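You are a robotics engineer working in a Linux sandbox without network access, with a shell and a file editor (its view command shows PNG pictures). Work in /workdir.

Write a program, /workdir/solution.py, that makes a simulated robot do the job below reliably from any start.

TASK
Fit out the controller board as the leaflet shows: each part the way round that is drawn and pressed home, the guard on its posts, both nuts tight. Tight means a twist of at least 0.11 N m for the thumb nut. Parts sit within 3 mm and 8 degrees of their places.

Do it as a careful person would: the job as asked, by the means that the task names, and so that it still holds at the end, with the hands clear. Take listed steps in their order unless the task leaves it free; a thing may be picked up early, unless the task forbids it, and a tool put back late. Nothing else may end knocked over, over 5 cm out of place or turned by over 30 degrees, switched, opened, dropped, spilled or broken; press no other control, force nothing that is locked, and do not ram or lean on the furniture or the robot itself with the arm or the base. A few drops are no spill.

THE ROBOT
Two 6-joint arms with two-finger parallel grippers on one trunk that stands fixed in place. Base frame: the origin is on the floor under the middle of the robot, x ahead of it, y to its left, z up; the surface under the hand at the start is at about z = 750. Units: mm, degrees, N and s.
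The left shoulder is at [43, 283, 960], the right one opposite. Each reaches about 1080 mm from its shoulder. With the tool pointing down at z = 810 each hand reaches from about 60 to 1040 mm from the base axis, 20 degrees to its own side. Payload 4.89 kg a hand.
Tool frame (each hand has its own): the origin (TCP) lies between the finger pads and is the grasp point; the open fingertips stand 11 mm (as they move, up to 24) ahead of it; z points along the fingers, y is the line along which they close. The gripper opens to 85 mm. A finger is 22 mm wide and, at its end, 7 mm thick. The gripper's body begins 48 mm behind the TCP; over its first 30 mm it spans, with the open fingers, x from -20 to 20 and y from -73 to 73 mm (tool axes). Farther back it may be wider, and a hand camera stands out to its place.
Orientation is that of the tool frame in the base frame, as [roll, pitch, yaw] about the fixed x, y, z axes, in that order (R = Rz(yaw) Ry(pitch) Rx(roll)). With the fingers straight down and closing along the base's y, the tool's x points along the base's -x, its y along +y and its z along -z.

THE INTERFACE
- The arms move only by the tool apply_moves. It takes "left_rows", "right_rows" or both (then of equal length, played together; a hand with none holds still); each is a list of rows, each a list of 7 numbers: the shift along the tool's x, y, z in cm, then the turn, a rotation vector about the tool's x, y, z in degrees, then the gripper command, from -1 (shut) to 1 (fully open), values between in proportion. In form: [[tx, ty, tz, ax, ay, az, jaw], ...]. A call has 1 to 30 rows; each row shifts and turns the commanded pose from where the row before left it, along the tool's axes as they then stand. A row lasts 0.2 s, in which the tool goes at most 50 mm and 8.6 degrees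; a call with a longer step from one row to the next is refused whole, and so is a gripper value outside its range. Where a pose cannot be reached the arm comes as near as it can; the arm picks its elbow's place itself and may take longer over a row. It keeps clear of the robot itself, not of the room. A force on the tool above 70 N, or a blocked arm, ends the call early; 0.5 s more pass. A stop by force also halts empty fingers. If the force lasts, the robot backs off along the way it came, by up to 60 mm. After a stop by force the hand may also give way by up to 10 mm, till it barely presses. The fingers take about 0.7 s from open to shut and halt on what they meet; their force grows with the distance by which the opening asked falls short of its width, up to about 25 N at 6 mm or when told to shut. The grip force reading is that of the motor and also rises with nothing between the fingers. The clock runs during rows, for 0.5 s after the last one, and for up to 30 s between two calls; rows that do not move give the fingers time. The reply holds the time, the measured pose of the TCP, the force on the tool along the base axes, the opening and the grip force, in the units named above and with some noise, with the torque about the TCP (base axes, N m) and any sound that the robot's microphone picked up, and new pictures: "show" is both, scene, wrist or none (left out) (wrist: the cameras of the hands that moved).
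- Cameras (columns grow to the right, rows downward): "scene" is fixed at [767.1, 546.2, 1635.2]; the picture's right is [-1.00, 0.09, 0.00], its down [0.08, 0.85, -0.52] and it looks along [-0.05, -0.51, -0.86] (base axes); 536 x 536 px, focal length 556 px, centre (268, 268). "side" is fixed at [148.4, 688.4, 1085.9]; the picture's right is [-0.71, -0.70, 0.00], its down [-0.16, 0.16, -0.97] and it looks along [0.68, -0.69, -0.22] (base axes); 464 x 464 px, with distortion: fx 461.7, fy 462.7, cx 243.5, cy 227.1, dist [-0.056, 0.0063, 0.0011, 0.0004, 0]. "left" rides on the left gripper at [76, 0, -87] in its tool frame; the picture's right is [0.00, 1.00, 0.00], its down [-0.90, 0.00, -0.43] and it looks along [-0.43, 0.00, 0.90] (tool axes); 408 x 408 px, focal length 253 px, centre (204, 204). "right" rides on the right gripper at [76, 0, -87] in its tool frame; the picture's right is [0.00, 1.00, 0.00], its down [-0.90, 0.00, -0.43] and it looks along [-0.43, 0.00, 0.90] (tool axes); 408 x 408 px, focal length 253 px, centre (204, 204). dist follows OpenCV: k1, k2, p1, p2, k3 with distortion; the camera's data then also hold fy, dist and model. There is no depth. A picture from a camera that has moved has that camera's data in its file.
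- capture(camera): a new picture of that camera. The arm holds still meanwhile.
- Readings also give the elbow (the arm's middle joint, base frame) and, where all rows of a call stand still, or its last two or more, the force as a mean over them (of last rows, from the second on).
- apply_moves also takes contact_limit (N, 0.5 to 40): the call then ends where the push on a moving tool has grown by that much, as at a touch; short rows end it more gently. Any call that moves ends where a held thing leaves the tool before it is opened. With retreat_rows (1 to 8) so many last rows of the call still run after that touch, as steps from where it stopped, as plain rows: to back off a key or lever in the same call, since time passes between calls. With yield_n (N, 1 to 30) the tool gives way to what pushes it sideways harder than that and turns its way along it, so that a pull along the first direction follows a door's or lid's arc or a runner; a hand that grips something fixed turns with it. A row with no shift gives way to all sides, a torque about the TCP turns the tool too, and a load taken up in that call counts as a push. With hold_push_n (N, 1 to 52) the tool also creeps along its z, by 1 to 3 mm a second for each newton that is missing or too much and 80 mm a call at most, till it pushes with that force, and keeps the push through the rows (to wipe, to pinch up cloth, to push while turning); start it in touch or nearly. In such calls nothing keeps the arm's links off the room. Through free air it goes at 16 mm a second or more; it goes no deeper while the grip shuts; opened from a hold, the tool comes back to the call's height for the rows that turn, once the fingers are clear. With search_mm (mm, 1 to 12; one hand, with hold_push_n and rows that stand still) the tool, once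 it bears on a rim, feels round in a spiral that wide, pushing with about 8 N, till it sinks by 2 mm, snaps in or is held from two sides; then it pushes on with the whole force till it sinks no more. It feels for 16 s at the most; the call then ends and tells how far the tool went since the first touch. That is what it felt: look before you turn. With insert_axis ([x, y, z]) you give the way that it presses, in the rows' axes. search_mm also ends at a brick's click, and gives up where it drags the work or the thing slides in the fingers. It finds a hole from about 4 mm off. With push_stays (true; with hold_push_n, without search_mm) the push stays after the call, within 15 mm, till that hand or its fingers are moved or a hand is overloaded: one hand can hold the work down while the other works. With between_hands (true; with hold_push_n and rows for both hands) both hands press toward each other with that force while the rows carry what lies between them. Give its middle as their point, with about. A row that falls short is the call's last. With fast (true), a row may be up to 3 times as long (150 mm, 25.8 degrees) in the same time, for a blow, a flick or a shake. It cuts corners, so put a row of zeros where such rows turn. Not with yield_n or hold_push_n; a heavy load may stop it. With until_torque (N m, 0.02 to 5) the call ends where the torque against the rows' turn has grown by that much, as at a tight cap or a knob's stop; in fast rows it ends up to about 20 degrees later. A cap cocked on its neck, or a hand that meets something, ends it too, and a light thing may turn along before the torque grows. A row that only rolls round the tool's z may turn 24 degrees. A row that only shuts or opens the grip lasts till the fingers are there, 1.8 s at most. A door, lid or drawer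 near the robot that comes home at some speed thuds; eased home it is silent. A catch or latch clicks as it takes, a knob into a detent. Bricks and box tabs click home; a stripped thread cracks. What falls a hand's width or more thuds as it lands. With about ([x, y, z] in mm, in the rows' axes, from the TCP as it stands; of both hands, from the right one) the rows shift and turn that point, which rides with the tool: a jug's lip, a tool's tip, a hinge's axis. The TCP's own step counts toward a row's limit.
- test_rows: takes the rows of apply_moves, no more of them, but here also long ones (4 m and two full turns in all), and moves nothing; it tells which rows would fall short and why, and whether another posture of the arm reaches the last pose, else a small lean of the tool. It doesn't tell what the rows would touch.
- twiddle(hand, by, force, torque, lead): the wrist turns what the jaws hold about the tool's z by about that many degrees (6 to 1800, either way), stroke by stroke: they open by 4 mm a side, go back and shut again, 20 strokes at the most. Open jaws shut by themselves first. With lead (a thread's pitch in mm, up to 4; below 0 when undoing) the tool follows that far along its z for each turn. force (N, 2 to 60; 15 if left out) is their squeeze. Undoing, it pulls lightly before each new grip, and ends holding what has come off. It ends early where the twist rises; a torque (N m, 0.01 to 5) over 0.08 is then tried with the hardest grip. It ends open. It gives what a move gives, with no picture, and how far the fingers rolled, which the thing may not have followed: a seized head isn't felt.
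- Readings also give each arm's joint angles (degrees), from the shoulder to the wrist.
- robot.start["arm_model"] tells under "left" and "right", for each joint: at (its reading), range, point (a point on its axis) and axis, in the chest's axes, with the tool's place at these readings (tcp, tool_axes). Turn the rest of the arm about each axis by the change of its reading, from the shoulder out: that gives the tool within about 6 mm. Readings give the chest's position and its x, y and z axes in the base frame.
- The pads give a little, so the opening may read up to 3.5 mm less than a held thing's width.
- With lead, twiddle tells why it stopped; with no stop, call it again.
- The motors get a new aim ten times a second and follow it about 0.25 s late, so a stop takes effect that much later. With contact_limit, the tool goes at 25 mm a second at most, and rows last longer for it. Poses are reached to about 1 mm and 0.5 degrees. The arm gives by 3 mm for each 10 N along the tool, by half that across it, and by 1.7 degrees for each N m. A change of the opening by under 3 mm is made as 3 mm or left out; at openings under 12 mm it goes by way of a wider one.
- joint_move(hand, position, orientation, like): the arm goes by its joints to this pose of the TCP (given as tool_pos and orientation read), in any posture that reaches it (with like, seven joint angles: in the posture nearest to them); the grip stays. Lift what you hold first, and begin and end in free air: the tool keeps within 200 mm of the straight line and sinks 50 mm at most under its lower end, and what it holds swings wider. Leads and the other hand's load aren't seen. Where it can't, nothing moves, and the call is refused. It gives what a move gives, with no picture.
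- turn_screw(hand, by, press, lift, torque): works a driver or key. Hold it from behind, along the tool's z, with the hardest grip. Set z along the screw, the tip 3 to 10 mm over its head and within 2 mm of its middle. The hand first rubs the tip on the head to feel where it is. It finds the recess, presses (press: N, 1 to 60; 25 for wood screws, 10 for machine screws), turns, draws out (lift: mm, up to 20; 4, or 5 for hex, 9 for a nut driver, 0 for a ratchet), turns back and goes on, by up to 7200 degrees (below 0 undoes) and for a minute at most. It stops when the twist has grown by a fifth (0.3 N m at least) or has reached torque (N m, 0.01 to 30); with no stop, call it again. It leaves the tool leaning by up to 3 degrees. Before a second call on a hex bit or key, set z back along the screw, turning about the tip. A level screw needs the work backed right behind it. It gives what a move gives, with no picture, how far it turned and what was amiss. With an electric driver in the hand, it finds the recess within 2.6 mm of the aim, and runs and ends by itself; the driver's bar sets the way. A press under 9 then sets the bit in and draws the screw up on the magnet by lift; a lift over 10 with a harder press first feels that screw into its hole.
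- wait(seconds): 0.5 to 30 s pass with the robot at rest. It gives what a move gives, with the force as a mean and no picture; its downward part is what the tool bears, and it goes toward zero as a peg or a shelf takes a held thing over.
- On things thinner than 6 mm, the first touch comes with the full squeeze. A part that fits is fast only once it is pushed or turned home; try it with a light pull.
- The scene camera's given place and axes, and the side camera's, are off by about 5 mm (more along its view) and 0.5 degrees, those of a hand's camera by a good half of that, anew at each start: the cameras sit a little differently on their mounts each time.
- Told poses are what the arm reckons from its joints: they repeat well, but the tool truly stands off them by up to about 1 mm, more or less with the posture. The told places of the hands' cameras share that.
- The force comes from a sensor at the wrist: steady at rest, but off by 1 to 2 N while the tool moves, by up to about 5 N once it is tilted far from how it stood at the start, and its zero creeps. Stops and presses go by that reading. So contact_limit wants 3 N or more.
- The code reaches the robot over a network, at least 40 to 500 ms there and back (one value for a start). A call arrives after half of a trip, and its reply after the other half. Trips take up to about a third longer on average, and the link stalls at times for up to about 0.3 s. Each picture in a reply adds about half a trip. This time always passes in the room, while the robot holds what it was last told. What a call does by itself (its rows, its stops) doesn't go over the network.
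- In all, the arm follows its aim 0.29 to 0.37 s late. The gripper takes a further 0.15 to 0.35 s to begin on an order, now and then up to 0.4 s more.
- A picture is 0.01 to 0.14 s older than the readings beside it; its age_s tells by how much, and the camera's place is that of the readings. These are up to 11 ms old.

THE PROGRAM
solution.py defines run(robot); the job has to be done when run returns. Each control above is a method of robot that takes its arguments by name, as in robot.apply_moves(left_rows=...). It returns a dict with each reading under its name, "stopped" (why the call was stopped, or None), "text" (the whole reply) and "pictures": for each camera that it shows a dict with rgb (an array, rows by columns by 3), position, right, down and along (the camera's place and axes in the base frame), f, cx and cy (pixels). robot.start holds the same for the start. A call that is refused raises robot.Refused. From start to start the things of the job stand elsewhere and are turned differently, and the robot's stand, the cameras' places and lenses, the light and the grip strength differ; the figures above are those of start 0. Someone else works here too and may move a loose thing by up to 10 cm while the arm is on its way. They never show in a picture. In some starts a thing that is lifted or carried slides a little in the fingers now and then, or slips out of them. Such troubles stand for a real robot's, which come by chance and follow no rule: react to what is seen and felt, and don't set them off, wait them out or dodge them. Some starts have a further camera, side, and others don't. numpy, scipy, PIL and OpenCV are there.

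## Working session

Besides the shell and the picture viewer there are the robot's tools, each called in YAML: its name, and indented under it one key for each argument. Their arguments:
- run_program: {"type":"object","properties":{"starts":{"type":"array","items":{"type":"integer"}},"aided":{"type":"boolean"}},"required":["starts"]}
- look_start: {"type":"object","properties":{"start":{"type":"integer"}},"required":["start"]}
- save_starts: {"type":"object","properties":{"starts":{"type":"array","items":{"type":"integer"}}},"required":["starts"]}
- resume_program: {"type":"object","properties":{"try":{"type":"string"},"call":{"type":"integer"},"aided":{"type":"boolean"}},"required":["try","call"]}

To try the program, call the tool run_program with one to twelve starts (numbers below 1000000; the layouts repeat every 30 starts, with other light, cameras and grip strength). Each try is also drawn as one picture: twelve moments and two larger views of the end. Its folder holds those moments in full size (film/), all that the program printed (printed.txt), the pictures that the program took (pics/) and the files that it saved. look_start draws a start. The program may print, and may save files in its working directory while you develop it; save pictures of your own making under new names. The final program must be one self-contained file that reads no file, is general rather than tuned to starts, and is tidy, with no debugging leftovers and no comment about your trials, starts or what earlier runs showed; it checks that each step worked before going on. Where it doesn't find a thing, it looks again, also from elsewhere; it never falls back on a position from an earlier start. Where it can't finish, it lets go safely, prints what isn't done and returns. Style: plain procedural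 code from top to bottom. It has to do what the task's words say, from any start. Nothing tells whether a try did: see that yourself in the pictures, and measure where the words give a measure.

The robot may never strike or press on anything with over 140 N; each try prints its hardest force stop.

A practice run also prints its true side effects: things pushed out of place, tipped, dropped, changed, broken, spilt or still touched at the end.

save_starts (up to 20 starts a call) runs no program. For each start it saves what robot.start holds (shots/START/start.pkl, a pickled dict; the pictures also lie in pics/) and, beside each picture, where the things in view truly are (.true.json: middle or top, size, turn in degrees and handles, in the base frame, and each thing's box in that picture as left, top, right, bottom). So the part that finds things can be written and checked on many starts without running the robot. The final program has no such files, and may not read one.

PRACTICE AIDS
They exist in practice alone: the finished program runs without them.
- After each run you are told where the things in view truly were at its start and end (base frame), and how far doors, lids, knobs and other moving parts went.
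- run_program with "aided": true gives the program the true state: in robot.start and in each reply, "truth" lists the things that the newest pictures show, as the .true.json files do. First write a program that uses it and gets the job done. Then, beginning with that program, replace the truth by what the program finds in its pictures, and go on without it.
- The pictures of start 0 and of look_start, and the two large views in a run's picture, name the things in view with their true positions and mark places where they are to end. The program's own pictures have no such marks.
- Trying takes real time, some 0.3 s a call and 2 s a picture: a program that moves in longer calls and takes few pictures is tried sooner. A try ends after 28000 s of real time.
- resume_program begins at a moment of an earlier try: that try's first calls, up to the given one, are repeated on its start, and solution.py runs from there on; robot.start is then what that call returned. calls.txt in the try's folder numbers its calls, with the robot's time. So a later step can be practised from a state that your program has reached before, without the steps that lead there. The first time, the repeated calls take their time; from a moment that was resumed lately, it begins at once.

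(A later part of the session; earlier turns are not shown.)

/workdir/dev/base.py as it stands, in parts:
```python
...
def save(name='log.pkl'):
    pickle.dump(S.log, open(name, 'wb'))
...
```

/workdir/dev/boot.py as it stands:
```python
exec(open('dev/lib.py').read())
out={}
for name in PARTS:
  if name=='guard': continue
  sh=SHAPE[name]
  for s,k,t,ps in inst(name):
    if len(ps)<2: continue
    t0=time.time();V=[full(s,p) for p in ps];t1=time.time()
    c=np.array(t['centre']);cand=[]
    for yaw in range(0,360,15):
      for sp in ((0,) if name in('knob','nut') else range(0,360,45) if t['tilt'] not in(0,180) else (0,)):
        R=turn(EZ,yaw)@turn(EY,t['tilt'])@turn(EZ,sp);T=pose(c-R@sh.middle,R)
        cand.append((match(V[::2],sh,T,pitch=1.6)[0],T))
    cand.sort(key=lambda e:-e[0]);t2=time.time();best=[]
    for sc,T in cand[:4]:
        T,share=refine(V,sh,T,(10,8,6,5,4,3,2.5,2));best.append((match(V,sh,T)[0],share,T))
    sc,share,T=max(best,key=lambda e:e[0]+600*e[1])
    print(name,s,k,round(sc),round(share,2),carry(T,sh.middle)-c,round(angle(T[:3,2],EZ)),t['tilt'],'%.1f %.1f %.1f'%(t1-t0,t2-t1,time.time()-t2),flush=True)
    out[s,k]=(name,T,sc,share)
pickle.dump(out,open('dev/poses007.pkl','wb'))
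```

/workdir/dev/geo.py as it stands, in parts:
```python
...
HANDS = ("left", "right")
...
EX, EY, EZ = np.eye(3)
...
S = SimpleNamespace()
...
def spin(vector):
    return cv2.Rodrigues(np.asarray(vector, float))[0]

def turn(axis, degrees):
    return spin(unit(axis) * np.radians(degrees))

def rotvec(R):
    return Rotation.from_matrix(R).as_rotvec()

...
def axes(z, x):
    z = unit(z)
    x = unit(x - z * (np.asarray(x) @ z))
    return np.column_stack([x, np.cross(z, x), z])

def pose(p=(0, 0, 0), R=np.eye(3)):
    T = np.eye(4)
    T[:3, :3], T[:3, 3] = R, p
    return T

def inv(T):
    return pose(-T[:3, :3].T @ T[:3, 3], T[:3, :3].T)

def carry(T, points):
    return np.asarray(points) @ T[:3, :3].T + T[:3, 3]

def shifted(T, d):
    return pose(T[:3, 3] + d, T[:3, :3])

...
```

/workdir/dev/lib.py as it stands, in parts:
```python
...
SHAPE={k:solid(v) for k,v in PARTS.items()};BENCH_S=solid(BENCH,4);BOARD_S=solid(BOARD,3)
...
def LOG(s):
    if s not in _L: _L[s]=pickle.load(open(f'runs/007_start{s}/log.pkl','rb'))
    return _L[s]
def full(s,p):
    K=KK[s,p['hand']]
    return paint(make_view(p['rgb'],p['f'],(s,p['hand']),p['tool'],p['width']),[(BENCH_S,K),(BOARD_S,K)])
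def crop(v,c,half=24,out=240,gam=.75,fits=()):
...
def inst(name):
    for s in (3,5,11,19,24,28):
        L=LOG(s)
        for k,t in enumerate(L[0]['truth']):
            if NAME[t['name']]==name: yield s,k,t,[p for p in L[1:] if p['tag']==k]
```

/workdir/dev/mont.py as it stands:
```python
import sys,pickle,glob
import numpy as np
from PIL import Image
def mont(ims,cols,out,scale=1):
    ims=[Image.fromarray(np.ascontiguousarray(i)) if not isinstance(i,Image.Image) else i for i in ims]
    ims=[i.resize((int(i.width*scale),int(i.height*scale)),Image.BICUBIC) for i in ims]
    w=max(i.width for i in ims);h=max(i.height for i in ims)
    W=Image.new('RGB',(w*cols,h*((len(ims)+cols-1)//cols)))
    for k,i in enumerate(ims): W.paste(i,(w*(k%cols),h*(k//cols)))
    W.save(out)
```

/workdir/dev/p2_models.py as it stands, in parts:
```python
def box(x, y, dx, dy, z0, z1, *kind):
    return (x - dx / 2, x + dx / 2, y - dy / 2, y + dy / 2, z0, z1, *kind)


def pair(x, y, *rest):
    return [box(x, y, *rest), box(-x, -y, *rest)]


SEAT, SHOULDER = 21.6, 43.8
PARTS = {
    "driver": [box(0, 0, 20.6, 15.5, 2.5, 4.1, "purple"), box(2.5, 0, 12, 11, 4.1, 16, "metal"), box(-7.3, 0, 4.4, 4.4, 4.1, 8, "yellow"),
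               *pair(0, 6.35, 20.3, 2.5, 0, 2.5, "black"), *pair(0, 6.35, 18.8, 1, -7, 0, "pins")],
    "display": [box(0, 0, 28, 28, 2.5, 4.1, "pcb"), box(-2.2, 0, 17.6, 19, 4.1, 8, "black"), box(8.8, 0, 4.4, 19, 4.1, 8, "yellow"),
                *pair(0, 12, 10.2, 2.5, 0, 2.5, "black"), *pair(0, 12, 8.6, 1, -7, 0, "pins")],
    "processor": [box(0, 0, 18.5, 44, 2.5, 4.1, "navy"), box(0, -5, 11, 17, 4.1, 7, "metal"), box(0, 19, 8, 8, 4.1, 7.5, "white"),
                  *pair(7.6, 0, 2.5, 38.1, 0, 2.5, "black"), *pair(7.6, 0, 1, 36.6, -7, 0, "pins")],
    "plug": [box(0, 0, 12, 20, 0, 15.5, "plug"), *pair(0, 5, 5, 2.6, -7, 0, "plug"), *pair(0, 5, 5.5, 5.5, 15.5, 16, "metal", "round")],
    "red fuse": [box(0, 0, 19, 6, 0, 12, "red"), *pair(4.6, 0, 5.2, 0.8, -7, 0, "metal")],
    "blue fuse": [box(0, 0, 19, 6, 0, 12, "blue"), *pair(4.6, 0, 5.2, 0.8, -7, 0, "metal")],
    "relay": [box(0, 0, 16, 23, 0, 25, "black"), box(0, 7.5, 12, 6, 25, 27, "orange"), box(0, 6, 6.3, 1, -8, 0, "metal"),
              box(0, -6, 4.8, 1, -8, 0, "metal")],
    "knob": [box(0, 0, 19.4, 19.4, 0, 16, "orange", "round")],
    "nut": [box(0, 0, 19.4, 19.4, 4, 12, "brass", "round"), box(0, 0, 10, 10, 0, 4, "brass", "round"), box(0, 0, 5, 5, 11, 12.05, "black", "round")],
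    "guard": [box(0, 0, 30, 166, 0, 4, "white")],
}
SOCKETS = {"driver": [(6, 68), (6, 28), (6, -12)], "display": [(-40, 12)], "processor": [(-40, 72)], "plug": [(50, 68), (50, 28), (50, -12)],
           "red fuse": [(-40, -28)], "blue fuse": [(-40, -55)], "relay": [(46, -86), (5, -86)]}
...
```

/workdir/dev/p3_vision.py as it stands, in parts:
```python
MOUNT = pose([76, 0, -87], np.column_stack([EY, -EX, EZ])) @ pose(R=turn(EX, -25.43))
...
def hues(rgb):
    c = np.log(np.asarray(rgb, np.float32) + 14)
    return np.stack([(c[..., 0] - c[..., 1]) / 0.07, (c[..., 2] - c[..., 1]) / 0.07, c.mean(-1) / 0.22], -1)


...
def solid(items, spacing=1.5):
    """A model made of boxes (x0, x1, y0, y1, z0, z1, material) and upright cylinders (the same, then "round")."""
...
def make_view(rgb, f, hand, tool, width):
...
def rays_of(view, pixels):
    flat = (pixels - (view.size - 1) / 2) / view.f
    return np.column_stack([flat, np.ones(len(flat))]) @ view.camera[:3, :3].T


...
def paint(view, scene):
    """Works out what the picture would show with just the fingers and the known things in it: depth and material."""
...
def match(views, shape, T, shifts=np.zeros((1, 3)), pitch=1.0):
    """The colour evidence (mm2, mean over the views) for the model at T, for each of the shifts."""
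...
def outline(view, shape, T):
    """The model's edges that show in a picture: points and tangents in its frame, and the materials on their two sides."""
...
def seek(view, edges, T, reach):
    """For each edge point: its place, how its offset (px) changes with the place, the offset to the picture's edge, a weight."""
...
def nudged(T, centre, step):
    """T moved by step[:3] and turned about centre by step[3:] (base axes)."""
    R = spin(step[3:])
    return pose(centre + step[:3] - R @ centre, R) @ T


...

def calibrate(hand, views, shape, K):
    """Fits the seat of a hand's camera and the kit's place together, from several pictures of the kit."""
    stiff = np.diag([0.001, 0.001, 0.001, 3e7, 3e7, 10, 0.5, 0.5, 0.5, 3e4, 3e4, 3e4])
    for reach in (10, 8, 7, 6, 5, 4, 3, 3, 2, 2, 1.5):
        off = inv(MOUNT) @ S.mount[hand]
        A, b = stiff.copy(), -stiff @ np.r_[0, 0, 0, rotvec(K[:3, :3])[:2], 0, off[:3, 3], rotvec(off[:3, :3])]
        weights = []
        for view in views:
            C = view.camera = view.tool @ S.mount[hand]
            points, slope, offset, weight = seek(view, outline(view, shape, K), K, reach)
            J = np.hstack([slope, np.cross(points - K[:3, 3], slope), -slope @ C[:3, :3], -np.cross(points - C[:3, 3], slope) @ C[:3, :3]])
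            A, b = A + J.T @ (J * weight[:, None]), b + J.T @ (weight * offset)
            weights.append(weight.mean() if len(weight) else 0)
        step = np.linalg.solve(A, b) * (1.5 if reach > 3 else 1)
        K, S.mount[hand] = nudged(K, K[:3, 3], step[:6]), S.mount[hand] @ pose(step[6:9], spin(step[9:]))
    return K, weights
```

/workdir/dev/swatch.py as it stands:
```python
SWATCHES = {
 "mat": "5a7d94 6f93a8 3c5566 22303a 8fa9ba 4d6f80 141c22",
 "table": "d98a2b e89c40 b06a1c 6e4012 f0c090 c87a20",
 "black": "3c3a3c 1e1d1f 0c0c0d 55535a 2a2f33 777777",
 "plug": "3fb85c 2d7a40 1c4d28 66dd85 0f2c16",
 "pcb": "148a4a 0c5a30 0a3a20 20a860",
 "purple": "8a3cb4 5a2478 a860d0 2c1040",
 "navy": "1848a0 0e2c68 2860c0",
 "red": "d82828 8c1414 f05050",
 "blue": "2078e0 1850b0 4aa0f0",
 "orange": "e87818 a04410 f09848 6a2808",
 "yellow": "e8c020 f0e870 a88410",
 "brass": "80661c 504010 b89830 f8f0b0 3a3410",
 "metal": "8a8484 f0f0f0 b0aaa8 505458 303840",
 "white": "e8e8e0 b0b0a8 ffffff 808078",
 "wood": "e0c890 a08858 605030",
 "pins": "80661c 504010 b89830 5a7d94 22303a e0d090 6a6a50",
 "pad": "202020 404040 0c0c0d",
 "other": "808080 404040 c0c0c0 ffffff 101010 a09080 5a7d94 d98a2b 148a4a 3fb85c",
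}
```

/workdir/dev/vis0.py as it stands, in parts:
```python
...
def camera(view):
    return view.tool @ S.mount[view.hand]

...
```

```bash
cd /workdir; export OMP_NUM_THREADS=1; python - <<'E'
s=open('dev/p3_vision.py').read()
i=s.index('def calibrate')
s=s[:i]+'''def lattice(reach, step, directions=np.eye(3)[:2]):
    ticks = np.arange(-reach, reach + step / 2, step)
    return np.stack(np.meshgrid(*[ticks] * len(directions)), -1).reshape(-1, len(directions)) @ directions


def calibrate(hand, views, K):
    """Fits the seat of a hand's camera and the kit's place together, from several pictures of the board."""
    A, b = np.diag([0.002, 0.002, 0.05, 0.03, 0.03, 0.03]), np.zeros(6)
    for view in views:
        C = view.camera[:3, :3]
        across = axes(K[:3, 3] - view.camera[:3, 3], C[:, 0])[:, :2].T
        shifts = lattice(24, 2, across)
        J = np.hstack([across, -across @ C])
        A, b = A + J.T @ J, b + J.T @ across @ shifts[match([view], S.board, K, shifts, 3.5).argmax()]
    step = np.linalg.solve(A, b)
    K, S.mount[hand] = shifted(K, step[:3]), S.mount[hand] @ pose(step[3:])
    stiff = np.diag([0.001, 0.001, 0.001, 3e7, 3e7, 10, 0.1, 0.1, 0.1, 3e4, 3e4, 3e4])
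    for reach in (10, 9, 8, 7, 6, 5, 4, 4, 3, 3, 2, 2, 1.5):
        off = inv(MOUNT) @ S.mount[hand]
        A, b = stiff.copy(), -stiff @ np.r_[0, 0, 0, rotvec(K[:3, :3])[:2], 0, off[:3, 3], rotvec(off[:3, :3])]
        shares = []
        for view in views:
            C = view.camera = view.tool @ S.mount[hand]
            points, slope, offset, weight = seek(view, outline(view, S.kit, K), K, reach)
            J = np.hstack([slope, np.cross(points - K[:3, 3], slope), -slope @ C[:3, :3], -np.cross(points - C[:3, 3], slope) @ C[:3, :3]])
            A, b = A + J.T @ (J * weight[:, None]), b + J.T @ (weight * offset)
            shares.append(weight.sum() / (len(weight) + 10))
        step = np.linalg.solve(A, b) * (1.5 if reach > 2 else 1)
        K, S.mount[hand] = nudged(K, K[:3, 3], step[:6]), S.mount[hand] @ pose(step[6:9], spin(step[9:]))
    return K, np.array(shares)
'''
open('dev/p3_vision.py','w').write(s)
E
cat > dev/cal.py <<'E'
exec(open('dev/lib.py').read())
S.kit=solid(BENCH+BOARD,3);S.board=BOARD_S;old=dict(S.mount);ims=[];rng=np.random.default_rng(0)
for s in (3,5,11,19,24,28):
  for h in HANDS:
    S.mount[s,h]=MOUNT.copy();t0=time.time()
    V=[paint(make_view(p['rgb'],p['f'],(s,h),p['tool'],p['width']),[]) for p in LOG(s)[1:] if p['hand']==h and p['tag']=='board']
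    K0=LOG(s)[0]['K'];K,w=calibrate((s,h),V,K0@pose(rng.normal(0,6,3)*(1,1,.5),turn(EZ,rng.normal(0,1.5))));KK[s,h]=K
    D=inv(MOUNT)@S.mount[s,h];O=inv(MOUNT)@old[s,h]
    print(s,h,K[:3,3]-K0[:3,3],np.degrees(rotvec(K[:3,:3]))[2:],D[:3,3],np.degrees(rotvec(D[:3,:3])),'old',O[:3,3],np.array(w),round(time.time()-t0,1))
pickle.dump((S.mount,KK,KITF),open('dev/mounts007.pkl','wb'))
E
python dev/cal.py;python dev/boot.py > /tmp/boot.txt; cut -d' ' -f1-9 /tmp/boot.txt | cut -c1-45| paste - - - -
```

```text
3 left [-0.01 -0.22 -0.28] [0.04] [-2.85  2.07  0.22] [-0.02  0.02  0.37] old [-2.83  2.06  0.23] [0.32 0.36 0.38 0.37 0.33 0.26 0.31 0.29] 5.3
3 right [ 0.26 -0.01  0.29] [-0.03] [-2.77  0.73  2.03] [-0.21 -0.41 -0.03] old [-2.75  0.74  2.02] [0.33 0.35 0.39 0.39 0.35 0.24 0.33 0.29] 5.2
5 left [-0.23  0.13  0.16] [0.04] [-0.1  -0.65  0.23] [0.05 0.03 0.12] old [-0.1  -0.64  0.23] [0.35 0.35 0.39 0.38 0.34 0.28 0.35 0.3 ] 5.2
5 right [ 0.21 -0.25  0.45] [0.01] [ 0.16 -0.81  1.54] [0.3  0.02 0.04] old [ 0.16 -0.8   1.53] [0.36 0.36 0.4  0.4  0.36 0.31 0.35 0.31] 5.2
11 left [-0.12 -0.13  0.17] [-0.04] [ 0.72 -4.65  6.03] [-0.13 -0.27 -0.01] old [ 0.72 -4.57  5.97] [0.4  0.33 0.31 0.33 0.35 0.28 0.33 0.32] 5.0
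11 right [-0.49  0.73  0.25] [0.05] [ 0.03 -0.7  -1.12] [0.03 0.05 0.12] old [ 0.03 -0.7  -1.12] [0.39 0.35 0.32 0.36 0.34 0.3  0.32 0.3 ] 4.0
19 left [ 0.07  0.55 -0.19] [0.05] [-0.4  -0.06  0.97] [-0.17  0.03 -0.19] old [-0.4  -0.05  0.96] [0.36 0.36 0.39 0.38 0.32 0.28 0.34 0.31] 4.2
19 right [ 0.38 -0.25  0.87] [0.06] [ 4.25  1.97 -5.38] [-0.25  0.22 -0.1 ] old [ 4.23  1.93 -5.34] [0.35 0.33 0.37 0.33 0.33 0.28 0.33 0.32] 3.8
24 left [ 0.05 -0.2  -0.01] [0.01] [0.96 2.89 0.45] [-0.39  0.19  0.16] old [0.95 2.87 0.46] [0.32 0.37 0.39 0.39 0.35 0.28 0.33 0.33] 3.9
24 right [0.12 0.12 0.86] [0.04] [-1.3   1.05  0.5 ] [-0.02 -0.03 -0.33] old [-1.3   1.05  0.49] [0.31 0.33 0.34 0.36 0.33 0.22 0.32 0.31] 3.7
28 left [-0.23 -0.2   0.15] [0.01] [ 0.71  3.22 -0.53] [-0.22  0.09  0.07] old [ 0.7   3.19 -0.51] [0.35 0.35 0.38 0.34 0.35 0.27 0.33 0.35] 3.9
28 right [-0.15 -0.93 -0.48] [-0.06] [-0.64 -3.02  5.  ] [0.04 0.16 0.09] old [-0.64 -2.94  4.92] [0.26 0.26 0.3  0.24 0.25 0.2  0.2  0.22] 4.9
driver 3 3 724 0.27 [ 0.89 -0.84 	driver 3 4 948 0.28 [ 0.66 -0.02 	driver 3 5 779 0.29 [-0.21  0.49 	driver 5 3 880 0.2 [0.39 0.1  0.64]
driver 5 4 724 0.15 [0.07 0.39 0.11] 81	driver 5 5 729 0.2 [ 0.04  0.71	driver 11 3 345 0.28 [-0.65 -0.29  0.51]	driver 11 4 931 0.26 [ 0.27 -0.89 
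driver 11 5 931 0.18 [0.67 0.12 0.84] 102	driver 19 4 912 0.25 [0.6  0.28 0.7	driver 19 5 735 0.19 [-0.95  0.76 -0.38]	driver 24 3 589 0.25 [-0.89 -0.91  0.88]
driver 24 4 732 0.27 [-0.87  0.08 	driver 24 5 636 0.25 [-0.17  0.5 	driver 28 5 862 0.26 [-0.54  0.24 	display 3 2 993 0.08 [-0.34 -0.48 -0.7 ]
display 5 2 1176 0.18 [-0.71 -1.06 -0.15] 9	display 11 2 1146 0.12 [ 0.53 -1.23 	display 19 2 1156 0.07 [-0.59  0.86 -0.17]	display 24 2 1211 0.08 [-0.44 -0.2  -0.54]
display 28 2 1171 0.12 [-0.05 -1.37  0.21]	processor 3 1 960 0.3 [0.31 0.09 0.74] 180	processor 5 1 357 0.17 [-0.36 -0.15 -0.9 ]	processor 11 1 830 0.14 [-0.44 -0.22 -0.45] 1
processor 19 1 1106 0.23 [ 0.38 -0.14 	processor 24 1 232 0.17 [-0.13 -0.45 -0.82] 1	processor 28 1 483 0.2 [-0.21 -0.06 -0.67] 1	plug 3 6 1163 0.33 [ 0.38 -0.32 -0.53]
plug 3 7 1139 0.28 [ 0.4  -0.59	plug 3 8 1146 0.29 [-0.24 -0.33 -0.57] 90	plug 5 6 -992 0.01 [-0.14 -0.63 -0.28] 86	plug 5 7 1196 0.31 [-0.15  0.18 -0.52]
plug 5 8 1138 0.25 [-0.71 -0.01 -0.31] 90	plug 11 6 1196 0.22 [-0.55  0.36 -0.05]	plug 11 7 1199 0.25 [-0.21  0.39 	plug 11 8 1001 0.29 [ 0.11 -0.56 
plug 19 6 1167 0.33 [ 0.2  	plug 19 7 1181 0.22 [ 0.2  	plug 19 8 1103 0.19 [-0.8  -0.2 	plug 24 6 1169 0.32 [ 0.54 -0.34 -0.38]
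plug 24 7 1143 0.28 [-0.52  0.44 -0.55]	plug 24 8 1049 0.27 [-0.   -0.89	plug 28 6 1212 0.33 [-0.07 -0.07 -0.45] 91	plug 28 7 1171 0.33 [-0.56 -0.63 -0.48] 90
plug 28 8 1040 0.22 [-0.58 -0.77 -0.35] 91	red fuse 3 9 720 0.26 [ 0.4 	red fuse 5 9 780 0.29 [-0.59 -0.38 -0.56]	red fuse 11 9 543 0.23 [ 0.3 
red fuse 19 9 800 0.27 [0.31 0.01 0.07]	red fuse 24 9 798 0.28 [-0.53  0.06	red fuse 28 9 728 0.2 [-0.27 -0.33 -1.27]	blue fuse 3 10 658 0.28 [ 0.14 -0.59
blue fuse 5 10 671 0.3 [ 0.18 -0.49	blue fuse 11 10 672 0.31 [-0.18  0.41	blue fuse 19 10 508 0.28 [0.25 0.32 0.07]	blue fuse 24 10 612 0.26 [-0.08 -0.03 -0.66]
blue fuse 28 10 596 0.23 [-0.16 -0.64 -1.2	relay 3 11 1715 0.25 [ 0.34 -0.17 -1.08]	relay 3 12 1476 0.21 [ 0.22  0.69	relay 5 11 1319 0.24 [ 0.06  0.17
relay 5 12 1435 0.2 [ 0.46  0.11	relay 11 11 1868 0.24 [ 0.38  0.75	relay 11 12 1385 0.14 [ 0.2  	relay 19 11 1679 0.26 [-0.18  0.4 
relay 19 12 1536 0.23 [ 0.52  0.06	relay 24 11 1493 0.17 [ 0.75  0.44	relay 24 12 1568 0.23 [ 0.08  0.34	relay 28 11 1272 0.08 [-0.12 -0.06 -1.46] 91
relay 28 12 1439 0.18 [ 0.42 -0.91 -1.1	knob 3 13 989 0.19 [-0.18 -0.33 -0.94] 2	knob 5 13 802 0.18 [-0.22 -0.07 -0.56] 1	knob 11 13 1119 0.18 [-0.07 -0.29 -0.4 ]
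knob 19 13 355 0.19 [ 0.53  0.26	knob 24 13 943 0.2 [ 0.02 -0.02 -0.29]	knob 28 13 1100 0.11 [-0.25 -0.73 -1.16] 1	nut 3 14 574 0.2 [ 0.  
nut 3 15 157 0.15 [ 0.01 -0.46 -0.49]	nut 5 14 310 0.2 [ 0.17 -0.45 -0.68]	nut 5 15 722 0.21 [-0.22 -0.49 -0.35] 3	nut 11 15 876 0.2 [-0.21 -0.22 -0.36] 3
nut 19 14 856 0.2 [-0.1   0.14	nut 19 15 856 0.22 [ 0.09 -0.25 	nut 24 14 868 0.23 [-0.04 -0.41 -0.46] 2	nut 24 15 881 0.29 [ 0.09 -0.08 -0.33]
nut 28 14 794 0.19 [-0.29 -0.24 -0.68] 2	nut 28 15 902 0.21 [-0.33 -0.23 -0.62] 2		
```

```bash
cd /workdir; export OMP_NUM_THREADS=1; cat > dev/fitparts.py <<'E'
exec(open('dev/lib.py').read())
P=pickle.load(open('dev/poses007.pkl','rb'))
def param_jac(shape,e,T,g):
    J=np.zeros((len(g),len(shape.lo)*6));gl=g@T[:3,:3];n=np.arange(len(g))
    lo,hi=shape.lo[e.owners],shape.hi[e.owners];f=(e.points-lo)/(hi-lo)
    for a in range(3):
        J[n,e.owners*6+2*a]=gl[:,a]*(1-f[:,a]);J[n,e.owners*6+2*a+1]=gl[:,a]*f[:,a]
    return J
ims=[]
for name in sys.argv[1:]:
    items=[list(i) for i in PARTS[name]];NP=6*len(items)
    I=[[s,k,P[s,k][1],[full(s,p) for p in ps]] for s,k,t,ps in inst(name) if (s,k) in P and P[s,k][2]>0][:9]
    for it,reach in enumerate((10,8,7,6,5,5,4,4,3,3,2,2)):
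        sh=solid(items,1);A=np.zeros((NP+6*len(I),)*2);b=np.zeros(len(A));ws=[]
        for i,(s,k,T,V) in enumerate(I):
            idx=np.r_[np.arange(NP),NP+6*i+np.arange(6)];c=carry(T,sh.middle)
            for v in V:
                e=outline(v,sh,T);X,g,r,w=seek(v,e,T,reach)
                J=np.hstack([param_jac(sh,e,T,g),g,np.cross(X-c,g)]);N=g@v.camera[:3,:2]
                H=np.linalg.inv(N.T@(N*w[:,None])+np.eye(2)*30);JN=J.T@(N*w[:,None])
                A[np.ix_(idx,idx)]+=J.T@(J*w[:,None])-JN@H@JN.T;b[idx]+=J.T@(w*r)-JN@H@(N.T@(w*r));ws.append(w)
                if len(w): v.camera=shifted(v.camera,-v.camera[:3,:2]@H@(N.T@(w*r))*.7)
        A+=np.diag(np.r_[np.full(NP,15),np.tile([1,1,1,100,100,100],len(I))])
        for j,i in enumerate(items):
            if len(i)>7:
                d=np.zeros(len(A));d[6*j:6*j+4]=-1,1,1,-1;A+=1e5*np.outer(d,d)
                for q in (0,2):
                    d=np.zeros(len(A));d[6*j+q:6*j+q+2]=1;A+=1e5*np.outer(d,d)
        x=np.linalg.solve(A,b)
        for j,i in enumerate(items):
            for a in range(6): i[a]+=x[6*j+a]
        for i,e in enumerate(I): e[2]=nudged(e[2],carry(e[2],sh.middle),x[NP+6*i:NP+6*i+6])
    print(name,np.concatenate(ws).mean())
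    for i in items: print('  ',np.array([(i[0]+i[1])/2,(i[2]+i[3])/2,i[1]-i[0],i[3]-i[2],i[4],i[5]]).round(1),i[6])
    sh=solid(items,1)
    for s,k,T,V in I: P[s,k]=(name,T,*P[s,k][2:])
    for s,k,T,V in I[1:6]: ims.append(crop(V[(s+k)%len(V)],carry(T,sh.middle),out=300,half=sh.radius+2,fits=[(sh,T)]))
mont(ims,5,'pics/a.png')
E
python dev/fitparts.py driver display processor plug relay
```

```text
driver 0.4035001986685118
   [-0.  -0.2 20.8 15.6  2.3  3.9] purple
   [ 3.   0.  13.1 10.2  3.8 17. ] metal
   [-7.7  0.1  4.9  5.9  4.1  7.9] yellow
   [-0.   6.4 20.   2.4 -0.1  2.3] black
   [-0.  -6.3 19.9  2.5 -0.1  2.6] black
   [ 0.   6.4 18.8  1.  -7.   0. ] pins
   [ 0.  -6.4 18.8  1.  -7.   0. ] pins
display 0.38846411601194475
   [-1.1 -0.  27.8 27.7  2.4  4. ] pcb
   [-1.2  0.  16.5 19.6  3.8  8.5] black
   [ 9.3 -0.   4.4 19.8  4.   8.4] yellow
   [ 0.1 11.9 10.   2.2 -0.3  2.5] black
   [ -0.4 -11.9  11.3   2.3  -0.2   2.5] black
   [ 0.  12.   8.6  1.  -7.   0. ] pins
   [  0.  -12.    8.6   1.   -7.    0. ] pins
processor 0.36639479093863164
   [ 0.   0.1 19.  44.8  2.4  3.9] navy
   [ 0.  -4.9 12.3 17.9  4.2  7.8] metal
   [ 0.  18.6  8.9  7.9  4.4  7.7] white
   [ 7.5  0.1  2.3 37.7 -0.1  2.3] black
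   [-7.6  0.1  2.4 37.7 -0.3  2.1] black
   [ 7.6  0.   1.  36.6 -7.   0. ] pins
   [-7.6  0.   1.  36.6 -7.   0. ] pins
plug 0.45662652024272654
   [ 0.1  0.  11.7 19.5 -0.1 15.5] plug
   [ 0.3  5.   5.8  3.6 -7.2 -0.4] plug
   [ 0.1 -4.9  5.7  3.6 -7.2 -0.3] plug
   [-0.   5.   5.6  5.7 16.  16. ] metal
   [ 0.  -5.   5.6  5.6 16.  16. ] metal
relay 0.3466299062466484
   [ 0.  -0.1 15.1 22.3  0.4 24.7] black
   [ 0.2  7.8 10.   6.1 24.5 26.9] orange
   [-0.   5.9  6.2  0.9 -7.8  0.2] metal
   [ 0.  -6.1  4.6  0.8 -7.8 -0.2] metal
```

View /workdir/pics/a.png

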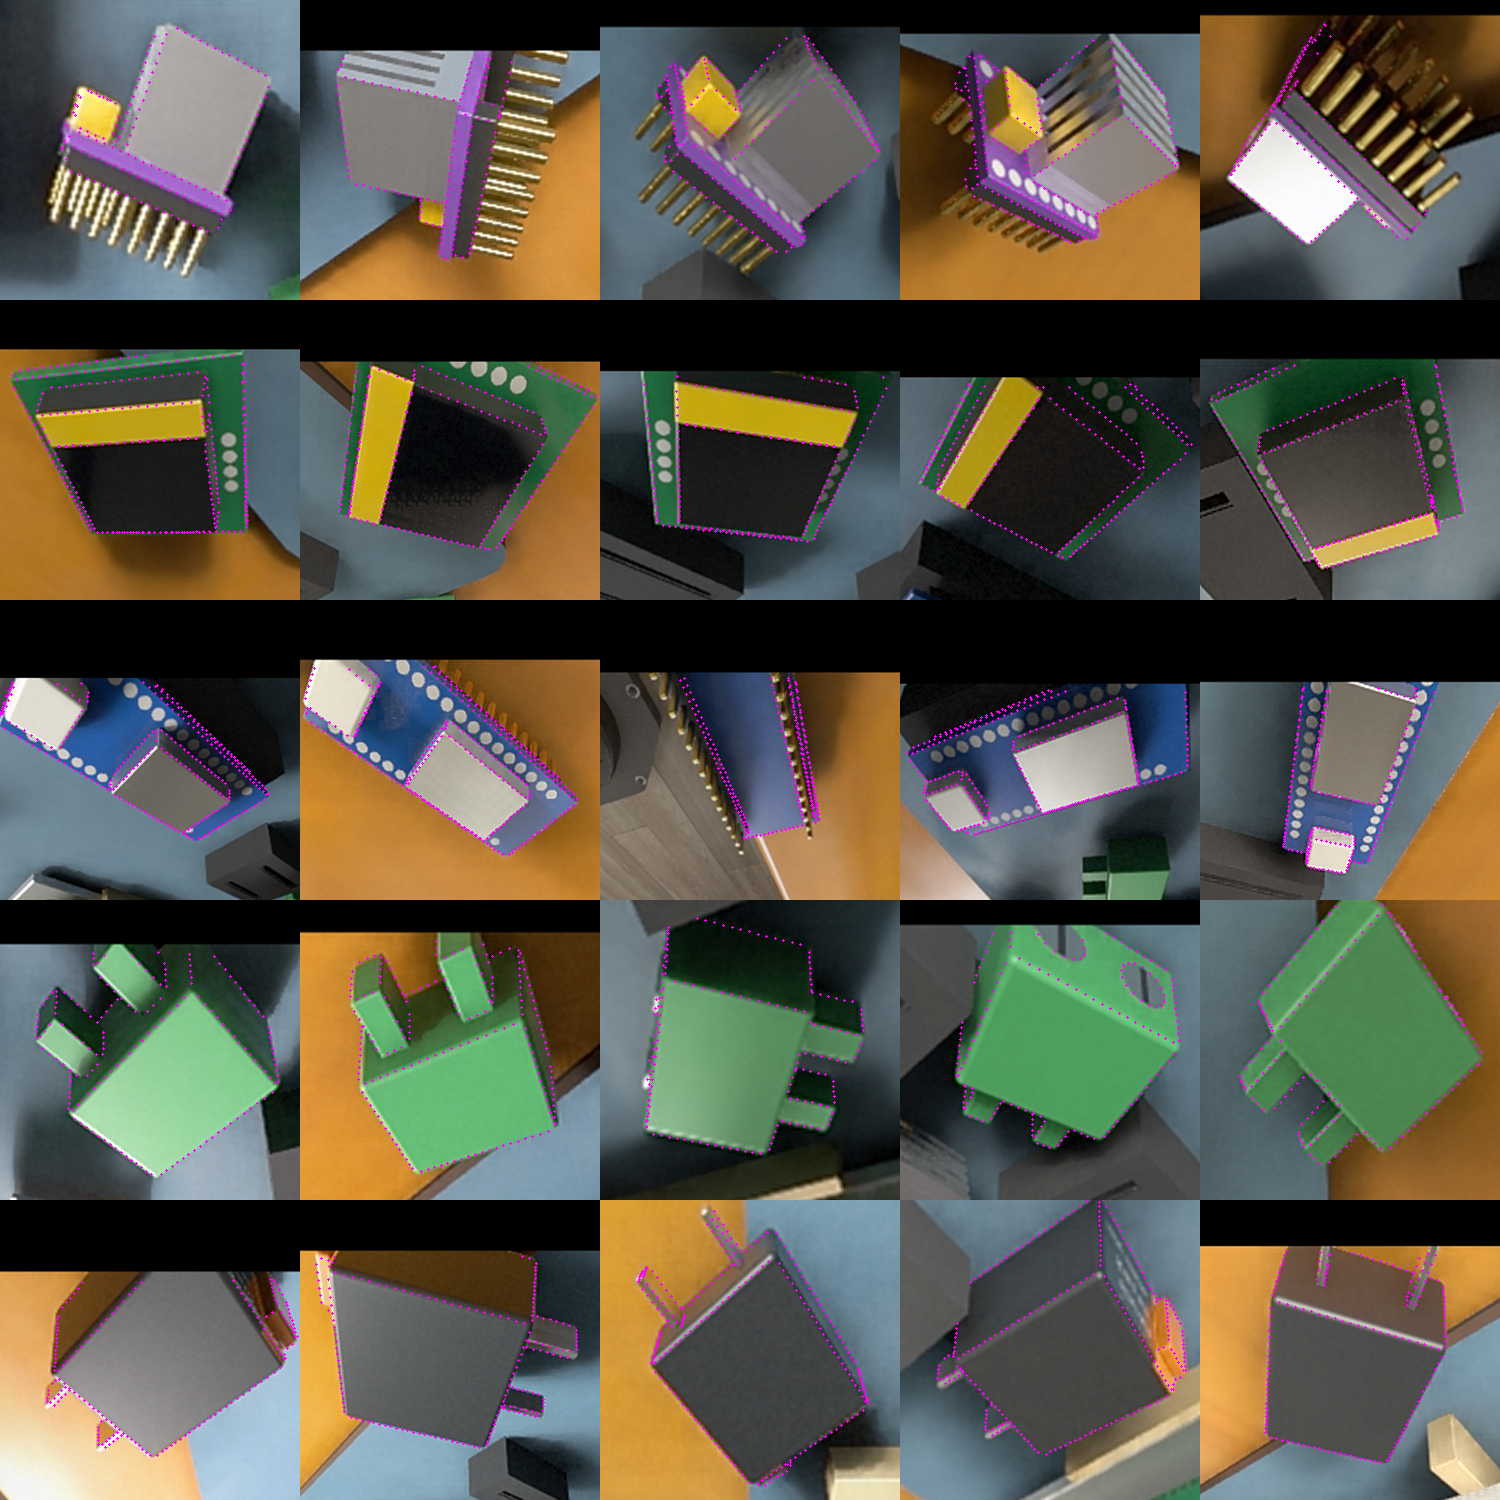

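```bash
cd /workdir; export OMP_NUM_THREADS=1; python - <<'E'
s=open('dev/p2_models.py').read()
i=s.index('PARTS = {');j=s.index('SOCKETS =')
s=s[:i]+'''PARTS = {
    "driver": [box(0, 0, 20.8, 15.6, 2.4, 4, "purple"), box(3, 0, 13, 10.2, 4, 17, "metal"), box(-7.7, 0, 4.9, 5.9, 4, 8, "yellow"),
               *pair(0, 6.35, 20, 2.4, 0, 2.4, "black"), *pair(0, 6.35, 18.8, 1, -6, 0, "pins")],
    "display": [box(0, 0, 27.8, 27.8, 2.4, 4, "pcb"), box(2.1, 0, 21, 19.7, 4, 8.4, "black"), box(10.4, 0, 4.4, 19.7, 8.3, 8.5, "yellow"),
                *pair(0, 12, 10, 2.4, 0, 2.4, "black"), *pair(0, 12, 8.6, 1, -6, 0, "pins")],
    "processor": [box(0, 0, 19, 44.8, 2.4, 4, "navy"), box(0, -5, 12.3, 18, 4, 7.8, "metal"), box(0, 18.5, 8.9, 7.9, 4, 7.8, "white"),
                  *pair(7.6, 0, 2.4, 37.8, 0, 2.4, "black"), *pair(7.6, 0, 1, 36.6, -6, 0, "pins")],
    "plug": [box(0, 0, 11.8, 19.6, 0, 15.7, "plug"), *pair(0, 5, 5.8, 3.6, -7, 0, "plug"), *pair(0, 5, 5.6, 5.6, 15.7, 16.1, "metal", "round")],
    "red fuse": [box(0, 0, 19, 6, 0, 12, "red"), *pair(4.6, 0, 5.2, 0.8, -7, 0, "metal")],
    "blue fuse": [box(0, 0, 19, 6, 0, 12, "blue"), *pair(4.6, 0, 5.2, 0.8, -7, 0, "metal")],
    "relay": [box(0, 0, 15.2, 22.4, 0, 24.6, "black"), box(0, 7.8, 10, 6, 24.6, 26.9, "orange"), box(0, 6, 6.2, 0.9, -8, 0, "metal"),
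              box(0, -6, 4.6, 0.9, -8, 0, "metal")],
    "knob": [box(0, 0, 19.4, 19.4, 0, 16, "orange", "round")],
    "nut": [box(0, 0, 19.4, 19.4, 4, 12, "brass", "round"), box(0, 0, 10, 10, 0, 4, "brass", "round"), box(0, 0, 5, 5, 11, 12.05, "black", "round")],
    "guard": [box(0, 0, 30, 166, 0, 4, "white"), *pair(0, 72, 6, 6, 3, 4.05, "other", "round"), box(0, 0, 14, 10, 3, 4.05, "other"), *pair(0, 40, 14, 10, 3, 4.05, "other")],
}
'''+s[j:]
open('dev/p2_models.py','w').write(s)
E
python dev/boot.py > /tmp/boot.txt
python - <<'E'
exec(open('dev/lib.py').read())
P=pickle.load(open('dev/poses007.pkl','rb'))
for s,k,t,ps in inst('guard'):
    if len(ps)>1:
        R=turn(EZ,90);T=pose(np.array(t['centre'])-[0,0,2],R);P[s,k]=('guard',T,1,1)
pickle.dump(P,open('dev/poses007.pkl','wb'))
E
sed -i 's/for s,k,t,ps in inst(name) if (s,k) in P/for s,k,t,ps in inst(name) for ps in [ps if name!="guard" else [p for p in LOG(s)[1:] if p["hand"]=="right" and p["tag"]!="board"][::2]] if (s,k) in P/' dev/fitparts.py
python dev/fitparts.py "red fuse" "blue fuse" knob nut guard
```

```text
red fuse 0.38475805983822664
   [ 0.   0.1 18.7  5.3 -0.1 12.1] red
   [ 4.7 -0.   5.3 -0.  -6.8 -0.2] metal
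   [-4.7 -0.   5.3 -0.  -6.8 -0.2] metal
blue fuse 0.42100275507470397
   [-0.  -0.  18.8  5.  -0.3 12. ] blue
   [ 4.7 -0.   5.5 -0.  -6.9  0.2] metal
   [-4.7 -0.   5.3 -1.  -6.9  0.1] metal
knob 0.20470802683626554
   [-0.  -0.  19.4 19.4  0.9 15.3] orange
nut 0.25093472486716467
   [ 0.  -0.  19.  19.   3.5 12.1] brass
   [ 0.  -0.  10.1 10.1  0.2  4. ] brass
   [-0.   0.   5.5  5.5 11.  12.3] black
guard 0.44116935135288116
   [  0.   -0.1  30.3 166.7   0.1   4.1] white
   [-0.  72.   5.7  5.7  3.   4.1] other
   [  0.  -72.    5.6   5.6   3.    3.9] other
   [ 0.   0.2 11.8 11.4  3.   3.9] other
   [ 0.  40.  11.5 14.9  3.   4.1] other
   [  0.1 -39.9  11.9  13.    3.    3.9] other
```

View /workdir/pics/a.png

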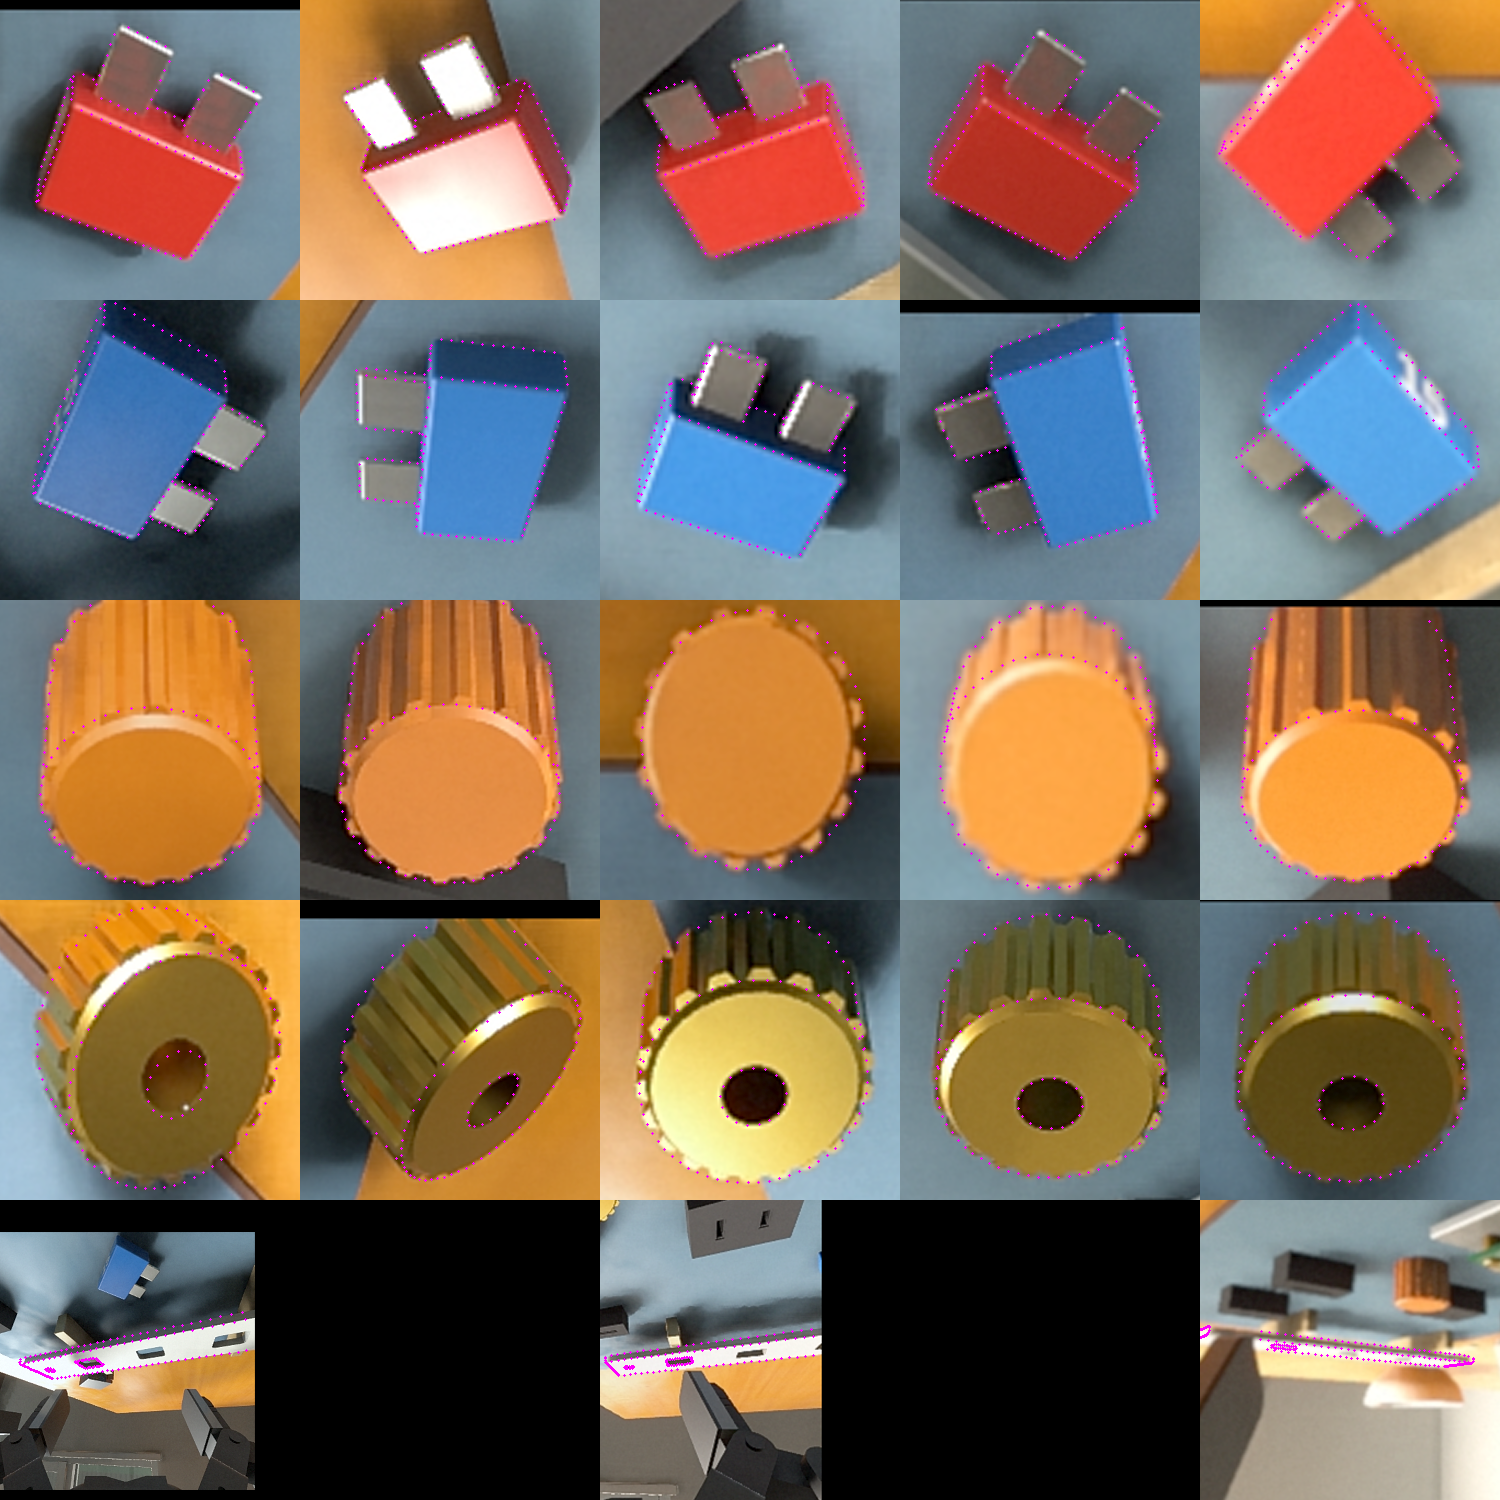

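```bash
cd /workdir; export OMP_NUM_THREADS=1; python - <<'E'
s=open('dev/p2_models.py').read()
s=s.replace('box(0, 0, 19, 6, 0, 12, "red"), *pair(4.6, 0, 5.2, 0.8, -7','box(0, 0, 18.8, 5.3, 0, 12.1, "red"), *pair(4.7, 0, 5.3, 0.7, -6.8')
s=s.replace('box(0, 0, 19, 6, 0, 12, "blue"), *pair(4.6, 0, 5.2, 0.8, -7','box(0, 0, 18.8, 5.3, 0, 12.1, "blue"), *pair(4.7, 0, 5.3, 0.7, -6.8')
s=s.replace('19.4, 19.4, 0, 16,','19.4, 19.4, 0.5, 15.5,').replace('box(0, 0, 19.4, 19.4, 4, 12, "brass", "round"), box(0, 0, 10, 10, 0, 4, "brass", "round"), box(0, 0, 5, 5, 11, 12.05, "black", "round")','box(0, 0, 19, 19, 3.3, 11.8, "brass", "round"), box(0, 0, 10, 10, 0, 3.3, "brass", "round"), box(0, 0, 5.5, 5.5, 11, 12, "bore", "round")')
s=s.replace('*pair(0, 72, 6, 6, 3, 4.05, "other", "round"), box(0, 0, 14, 10, 3, 4.05, "other"), *pair(0, 40, 14, 10, 3, 4.05, "other")','*pair(0, 72, 5.7, 5.7, 3, 4.05, "other", "round"), box(0, 0, 12, 15, 3, 4.05, "other"),\n              *pair(0, 40, 12, 15, 3, 4.05, "other")')
open('dev/p2_models.py','w').write(s)
s=open('dev/swatch.py').read().replace(' "pad"',' "bore": "201808 403010 0c0c0c 803c10",\n "pad"');open('dev/swatch.py','w').write(s)
E
python dev/boot.py > /tmp/boot.txt
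cat > dev/learn.py <<'E'
exec(open('dev/lib.py').read())
P=pickle.load(open('dev/poses007.pkl','rb'));rng=np.random.default_rng(0);X={m:[] for m in MATERIALS}
for s in (3,5,11,19,24,28):
    L=LOG(s);g=L[0]['truth'][0];parts=[(SHAPE[v[0]],v[1]) for k,v in P.items() if k[0]==s and v[2]>0]+[(SHAPE['guard'],pose(np.array(g['centre'])-[0,0,2],turn(EZ,90)))]
    mats={h:[] for h in HANDS}
    for p in L[1:]:
        K=KK[s,p['hand']];v=paint(make_view(p['rgb'],p['f'],(s,p['hand']),p['tool'],p['width']),[(BENCH_S,K),(BOARD_S,K)]+parts)
        img=cv2.GaussianBlur(v.rgb,(0,0),.6).reshape(-1,3);m=v.material.reshape(408,408).astype('u1');k=np.ones((3,3),'u1')
        inner=(cv2.erode(m,k)==cv2.dilate(m,k)).ravel()
        W=carry(inv(K),v.camera[:3,3]+rays_of(v,np.mgrid[:408,:408].reshape(2,-1)[::-1].T)*v.depth[:,None])
        ok=(W[:,0]<80)&(W[:,0]>-170)&(abs(W[:,1])<380)&(v.depth<230)&(v.depth>5)
        for n in MATERIALS:
            i=np.nonzero(inner&(v.material==M[n])&(ok|(n=='pad')))[0] if n!='other' else np.nonzero(v.material!=M['pad'])[0]
            if len(i)>20:
                X[n].append(img[rng.choice(i,min(len(i)//3,200))])
                if n=='mat' and len(i)>3000: mats[p['hand']].append(np.median(hues(img[i]),0))
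    for h in HANDS: print(s,h,np.mean(mats[h],0),np.std(mats[h],0))
pickle.dump({n:np.vstack(X[n]) for n in X},open('dev/pix.pkl','wb'))
E
python dev/learn.py
```

```text
3 left [-2.88  1.72 22.24] [0.31 0.16 0.94]
3 right [-3.16  1.92 22.57] [0.26 0.12 0.81]
5 left [-3.1   1.5  20.65] [0.35 0.19 1.35]
5 right [-3.79  1.79 22.13] [0.34 0.15 0.76]
11 left [-2.74  0.93 21.16] [0.28 0.14 0.77]
11 right [-3.13  1.41 22.15] [0.33 0.15 0.82]
19 left [-3.24  1.57 20.84] [0.3  0.15 0.9 ]
19 right [-2.68  1.21 22.49] [0.37 0.18 0.63]
24 left [-3.02  1.57 20.08] [0.33 0.19 1.1 ]
24 right [-3.07  1.08 21.95] [0.37 0.18 0.93]
28 left [-2.42  0.81 20.89] [0.33 0.17 0.84]
28 right [-2.36  0.54 22.53] [0.3  0.13 0.54]
```

```bash
cd /workdir; export OMP_NUM_THREADS=1; cat > dev/km.py <<'E'
exec(open('dev/lib.py').read())
from scipy.cluster.vq import kmeans2
X=pickle.load(open('dev/pix.pkl','rb'));rng=np.random.default_rng(0);out='SWATCHES = {\n';rows=[]
for n in MATERIALS:
    x=X[n];x=x[rng.choice(len(x),min(len(x),20000),replace=False)];h=hues(x).astype(float);N=14
    # equal-weight clusters by recursive median cuts along the widest direction
    groups=[np.arange(len(x))]
    sp=(1+np.hypot(h[:,0],h[:,1]).mean()/14);h=h/(sp,sp,1)
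    c,l=kmeans2(h,N+2,minit='++',seed=1,iter=30);cnt=np.bincount(l,minlength=N+2)
    keep=[i for i in np.argsort(-cnt) if cnt[i]>0.012*len(x)][:N]
    sw=sorted([np.median(x[l==i],0).astype(int) for i in keep],key=sum)
    out+='    "%s": "%s",\n'%(n,' '.join('%02x%02x%02x'%tuple(s) for s in sw))
    r=np.zeros((24,24*N+100,3),'u1')
    for j,s in enumerate(sw): r[:,100+24*j:124+24*j]=s
    cv2.putText(r,n,(2,16),0,.5,(255,255,255));rows.append(r)
open('dev/swatch.py','w').write(out+'}\n');Image.fromarray(np.vstack(rows)).save('pics/a.png');print(out)
E
python dev/km.py
```

```text
SWATCHES = {
    "mat": "0c1112 192125 2b373d 3b4e59 47585f 526b79 657a83 6c8d9f 89a6b5",
    "table": "663b0d 95581d 9d5b18 4f6875 be7017 b16c2d cb7c27 bc7c45 da8322 f59e37 f6aa4c efb56c f0c79a f8f4ec",
    "black": "050505 070a06 100f0e 1c1510 21201f 242a23 2c2c2b 33302c 403f3f 514e4b a39c92",
    "plug": "07130a 091e0c 09290d 183219 203323 194220 28592f 2f7039 417143 3a7b42 46a056 53a15d 629662 a3c6a0",
    "pcb": "09210f 072f16 243924 104e29 1f472a 18502c 106234 424f3d 1f723f 33623e 2a6b3e 496e4c 6f866a b0c3ab",
    "purple": "0b070f 180d1e 1f1523 281630 2a2329 3d2453 422c4e 522e73 5f3b79 5f4c69 64585f 715186 7b45a4 aa97ae",
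    "navy": "060c1b 0b1935 141c32 162f61 1c315c 113774 3d3e47 2f3c5d 254688 334a7e 4c5676 696f83 989a9e eeecec",
    "red": "2b0907 200d0f 53110d 612320 94211b 644f4b d7291c d53a30 e93425 d74a40 e65f57 f59889 fde0d4",
    "blue": "0a1528 0d2646 1a2c46 1b4375 2c66b0 2567b9 3c6fb4 4e78b5 2e83e0 3a8be3 4e8ed8 4696e8 75aceb afc6e3",
    "orange": "371a09 321d12 491e05 512c17 4a332a 783b16 a04e16 b06535 db6f17 cd6e2c e97f26 f8a04e efa96a f8dab9",
    "yellow": "372906 4f3b14 594107 92701e ae8a0a b28c05 b79002 b18e10 b48e17 ab8b42 bf9823 cba236 f5ee83 f7f0d1",
    "brass": "0c3008 203708 342808 333609 503c0d 4a3c14 3c4816 603a09 494122 735417 715924 ac842e a28550 f3efd7",
    "metal": "171b14 191e21 2c2c25 45423b 3d464b 52554d 7d5b3f 605f5c 726d60 85847f a8a397 e2e0da",
    "white": "272628 413f39 3b4042 584e41 57544e 787469 a39f97 cabfab c9c8bf efe2cc f8f6e9 fefefb",
    "wood": "10110f 17150d 28200e 242017 2a2215 44351e 3f3625 6c5839 756950 5f747d 9e855a caaa75 e3ca95 f1e8be",
    "pins": "0e0b08 341f06 322611 252826 302a1c 3e2c28 4a3813 653c0e 584526 4d5458 655743 816028 9d864f c5bc9c",
    "bore": "040200 060501 090500 0e0400 0e0a01 110901 140e01 1e0d01 1b1201 15150b 261b04 361400 3b2807 4b3001",
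    "pad": "0a0907 1a130d 161513 25160a 23201c 32271f 35322e 524e47 905418 556958 845f40 807c72 c5c0b2",
    "other": "0e0f0d 2a2926 432a10 135c31 34424c 2c693b 4b4640 446447 a96319 bb722b 607b8a 807b6e bb8353 dad2bf",
```

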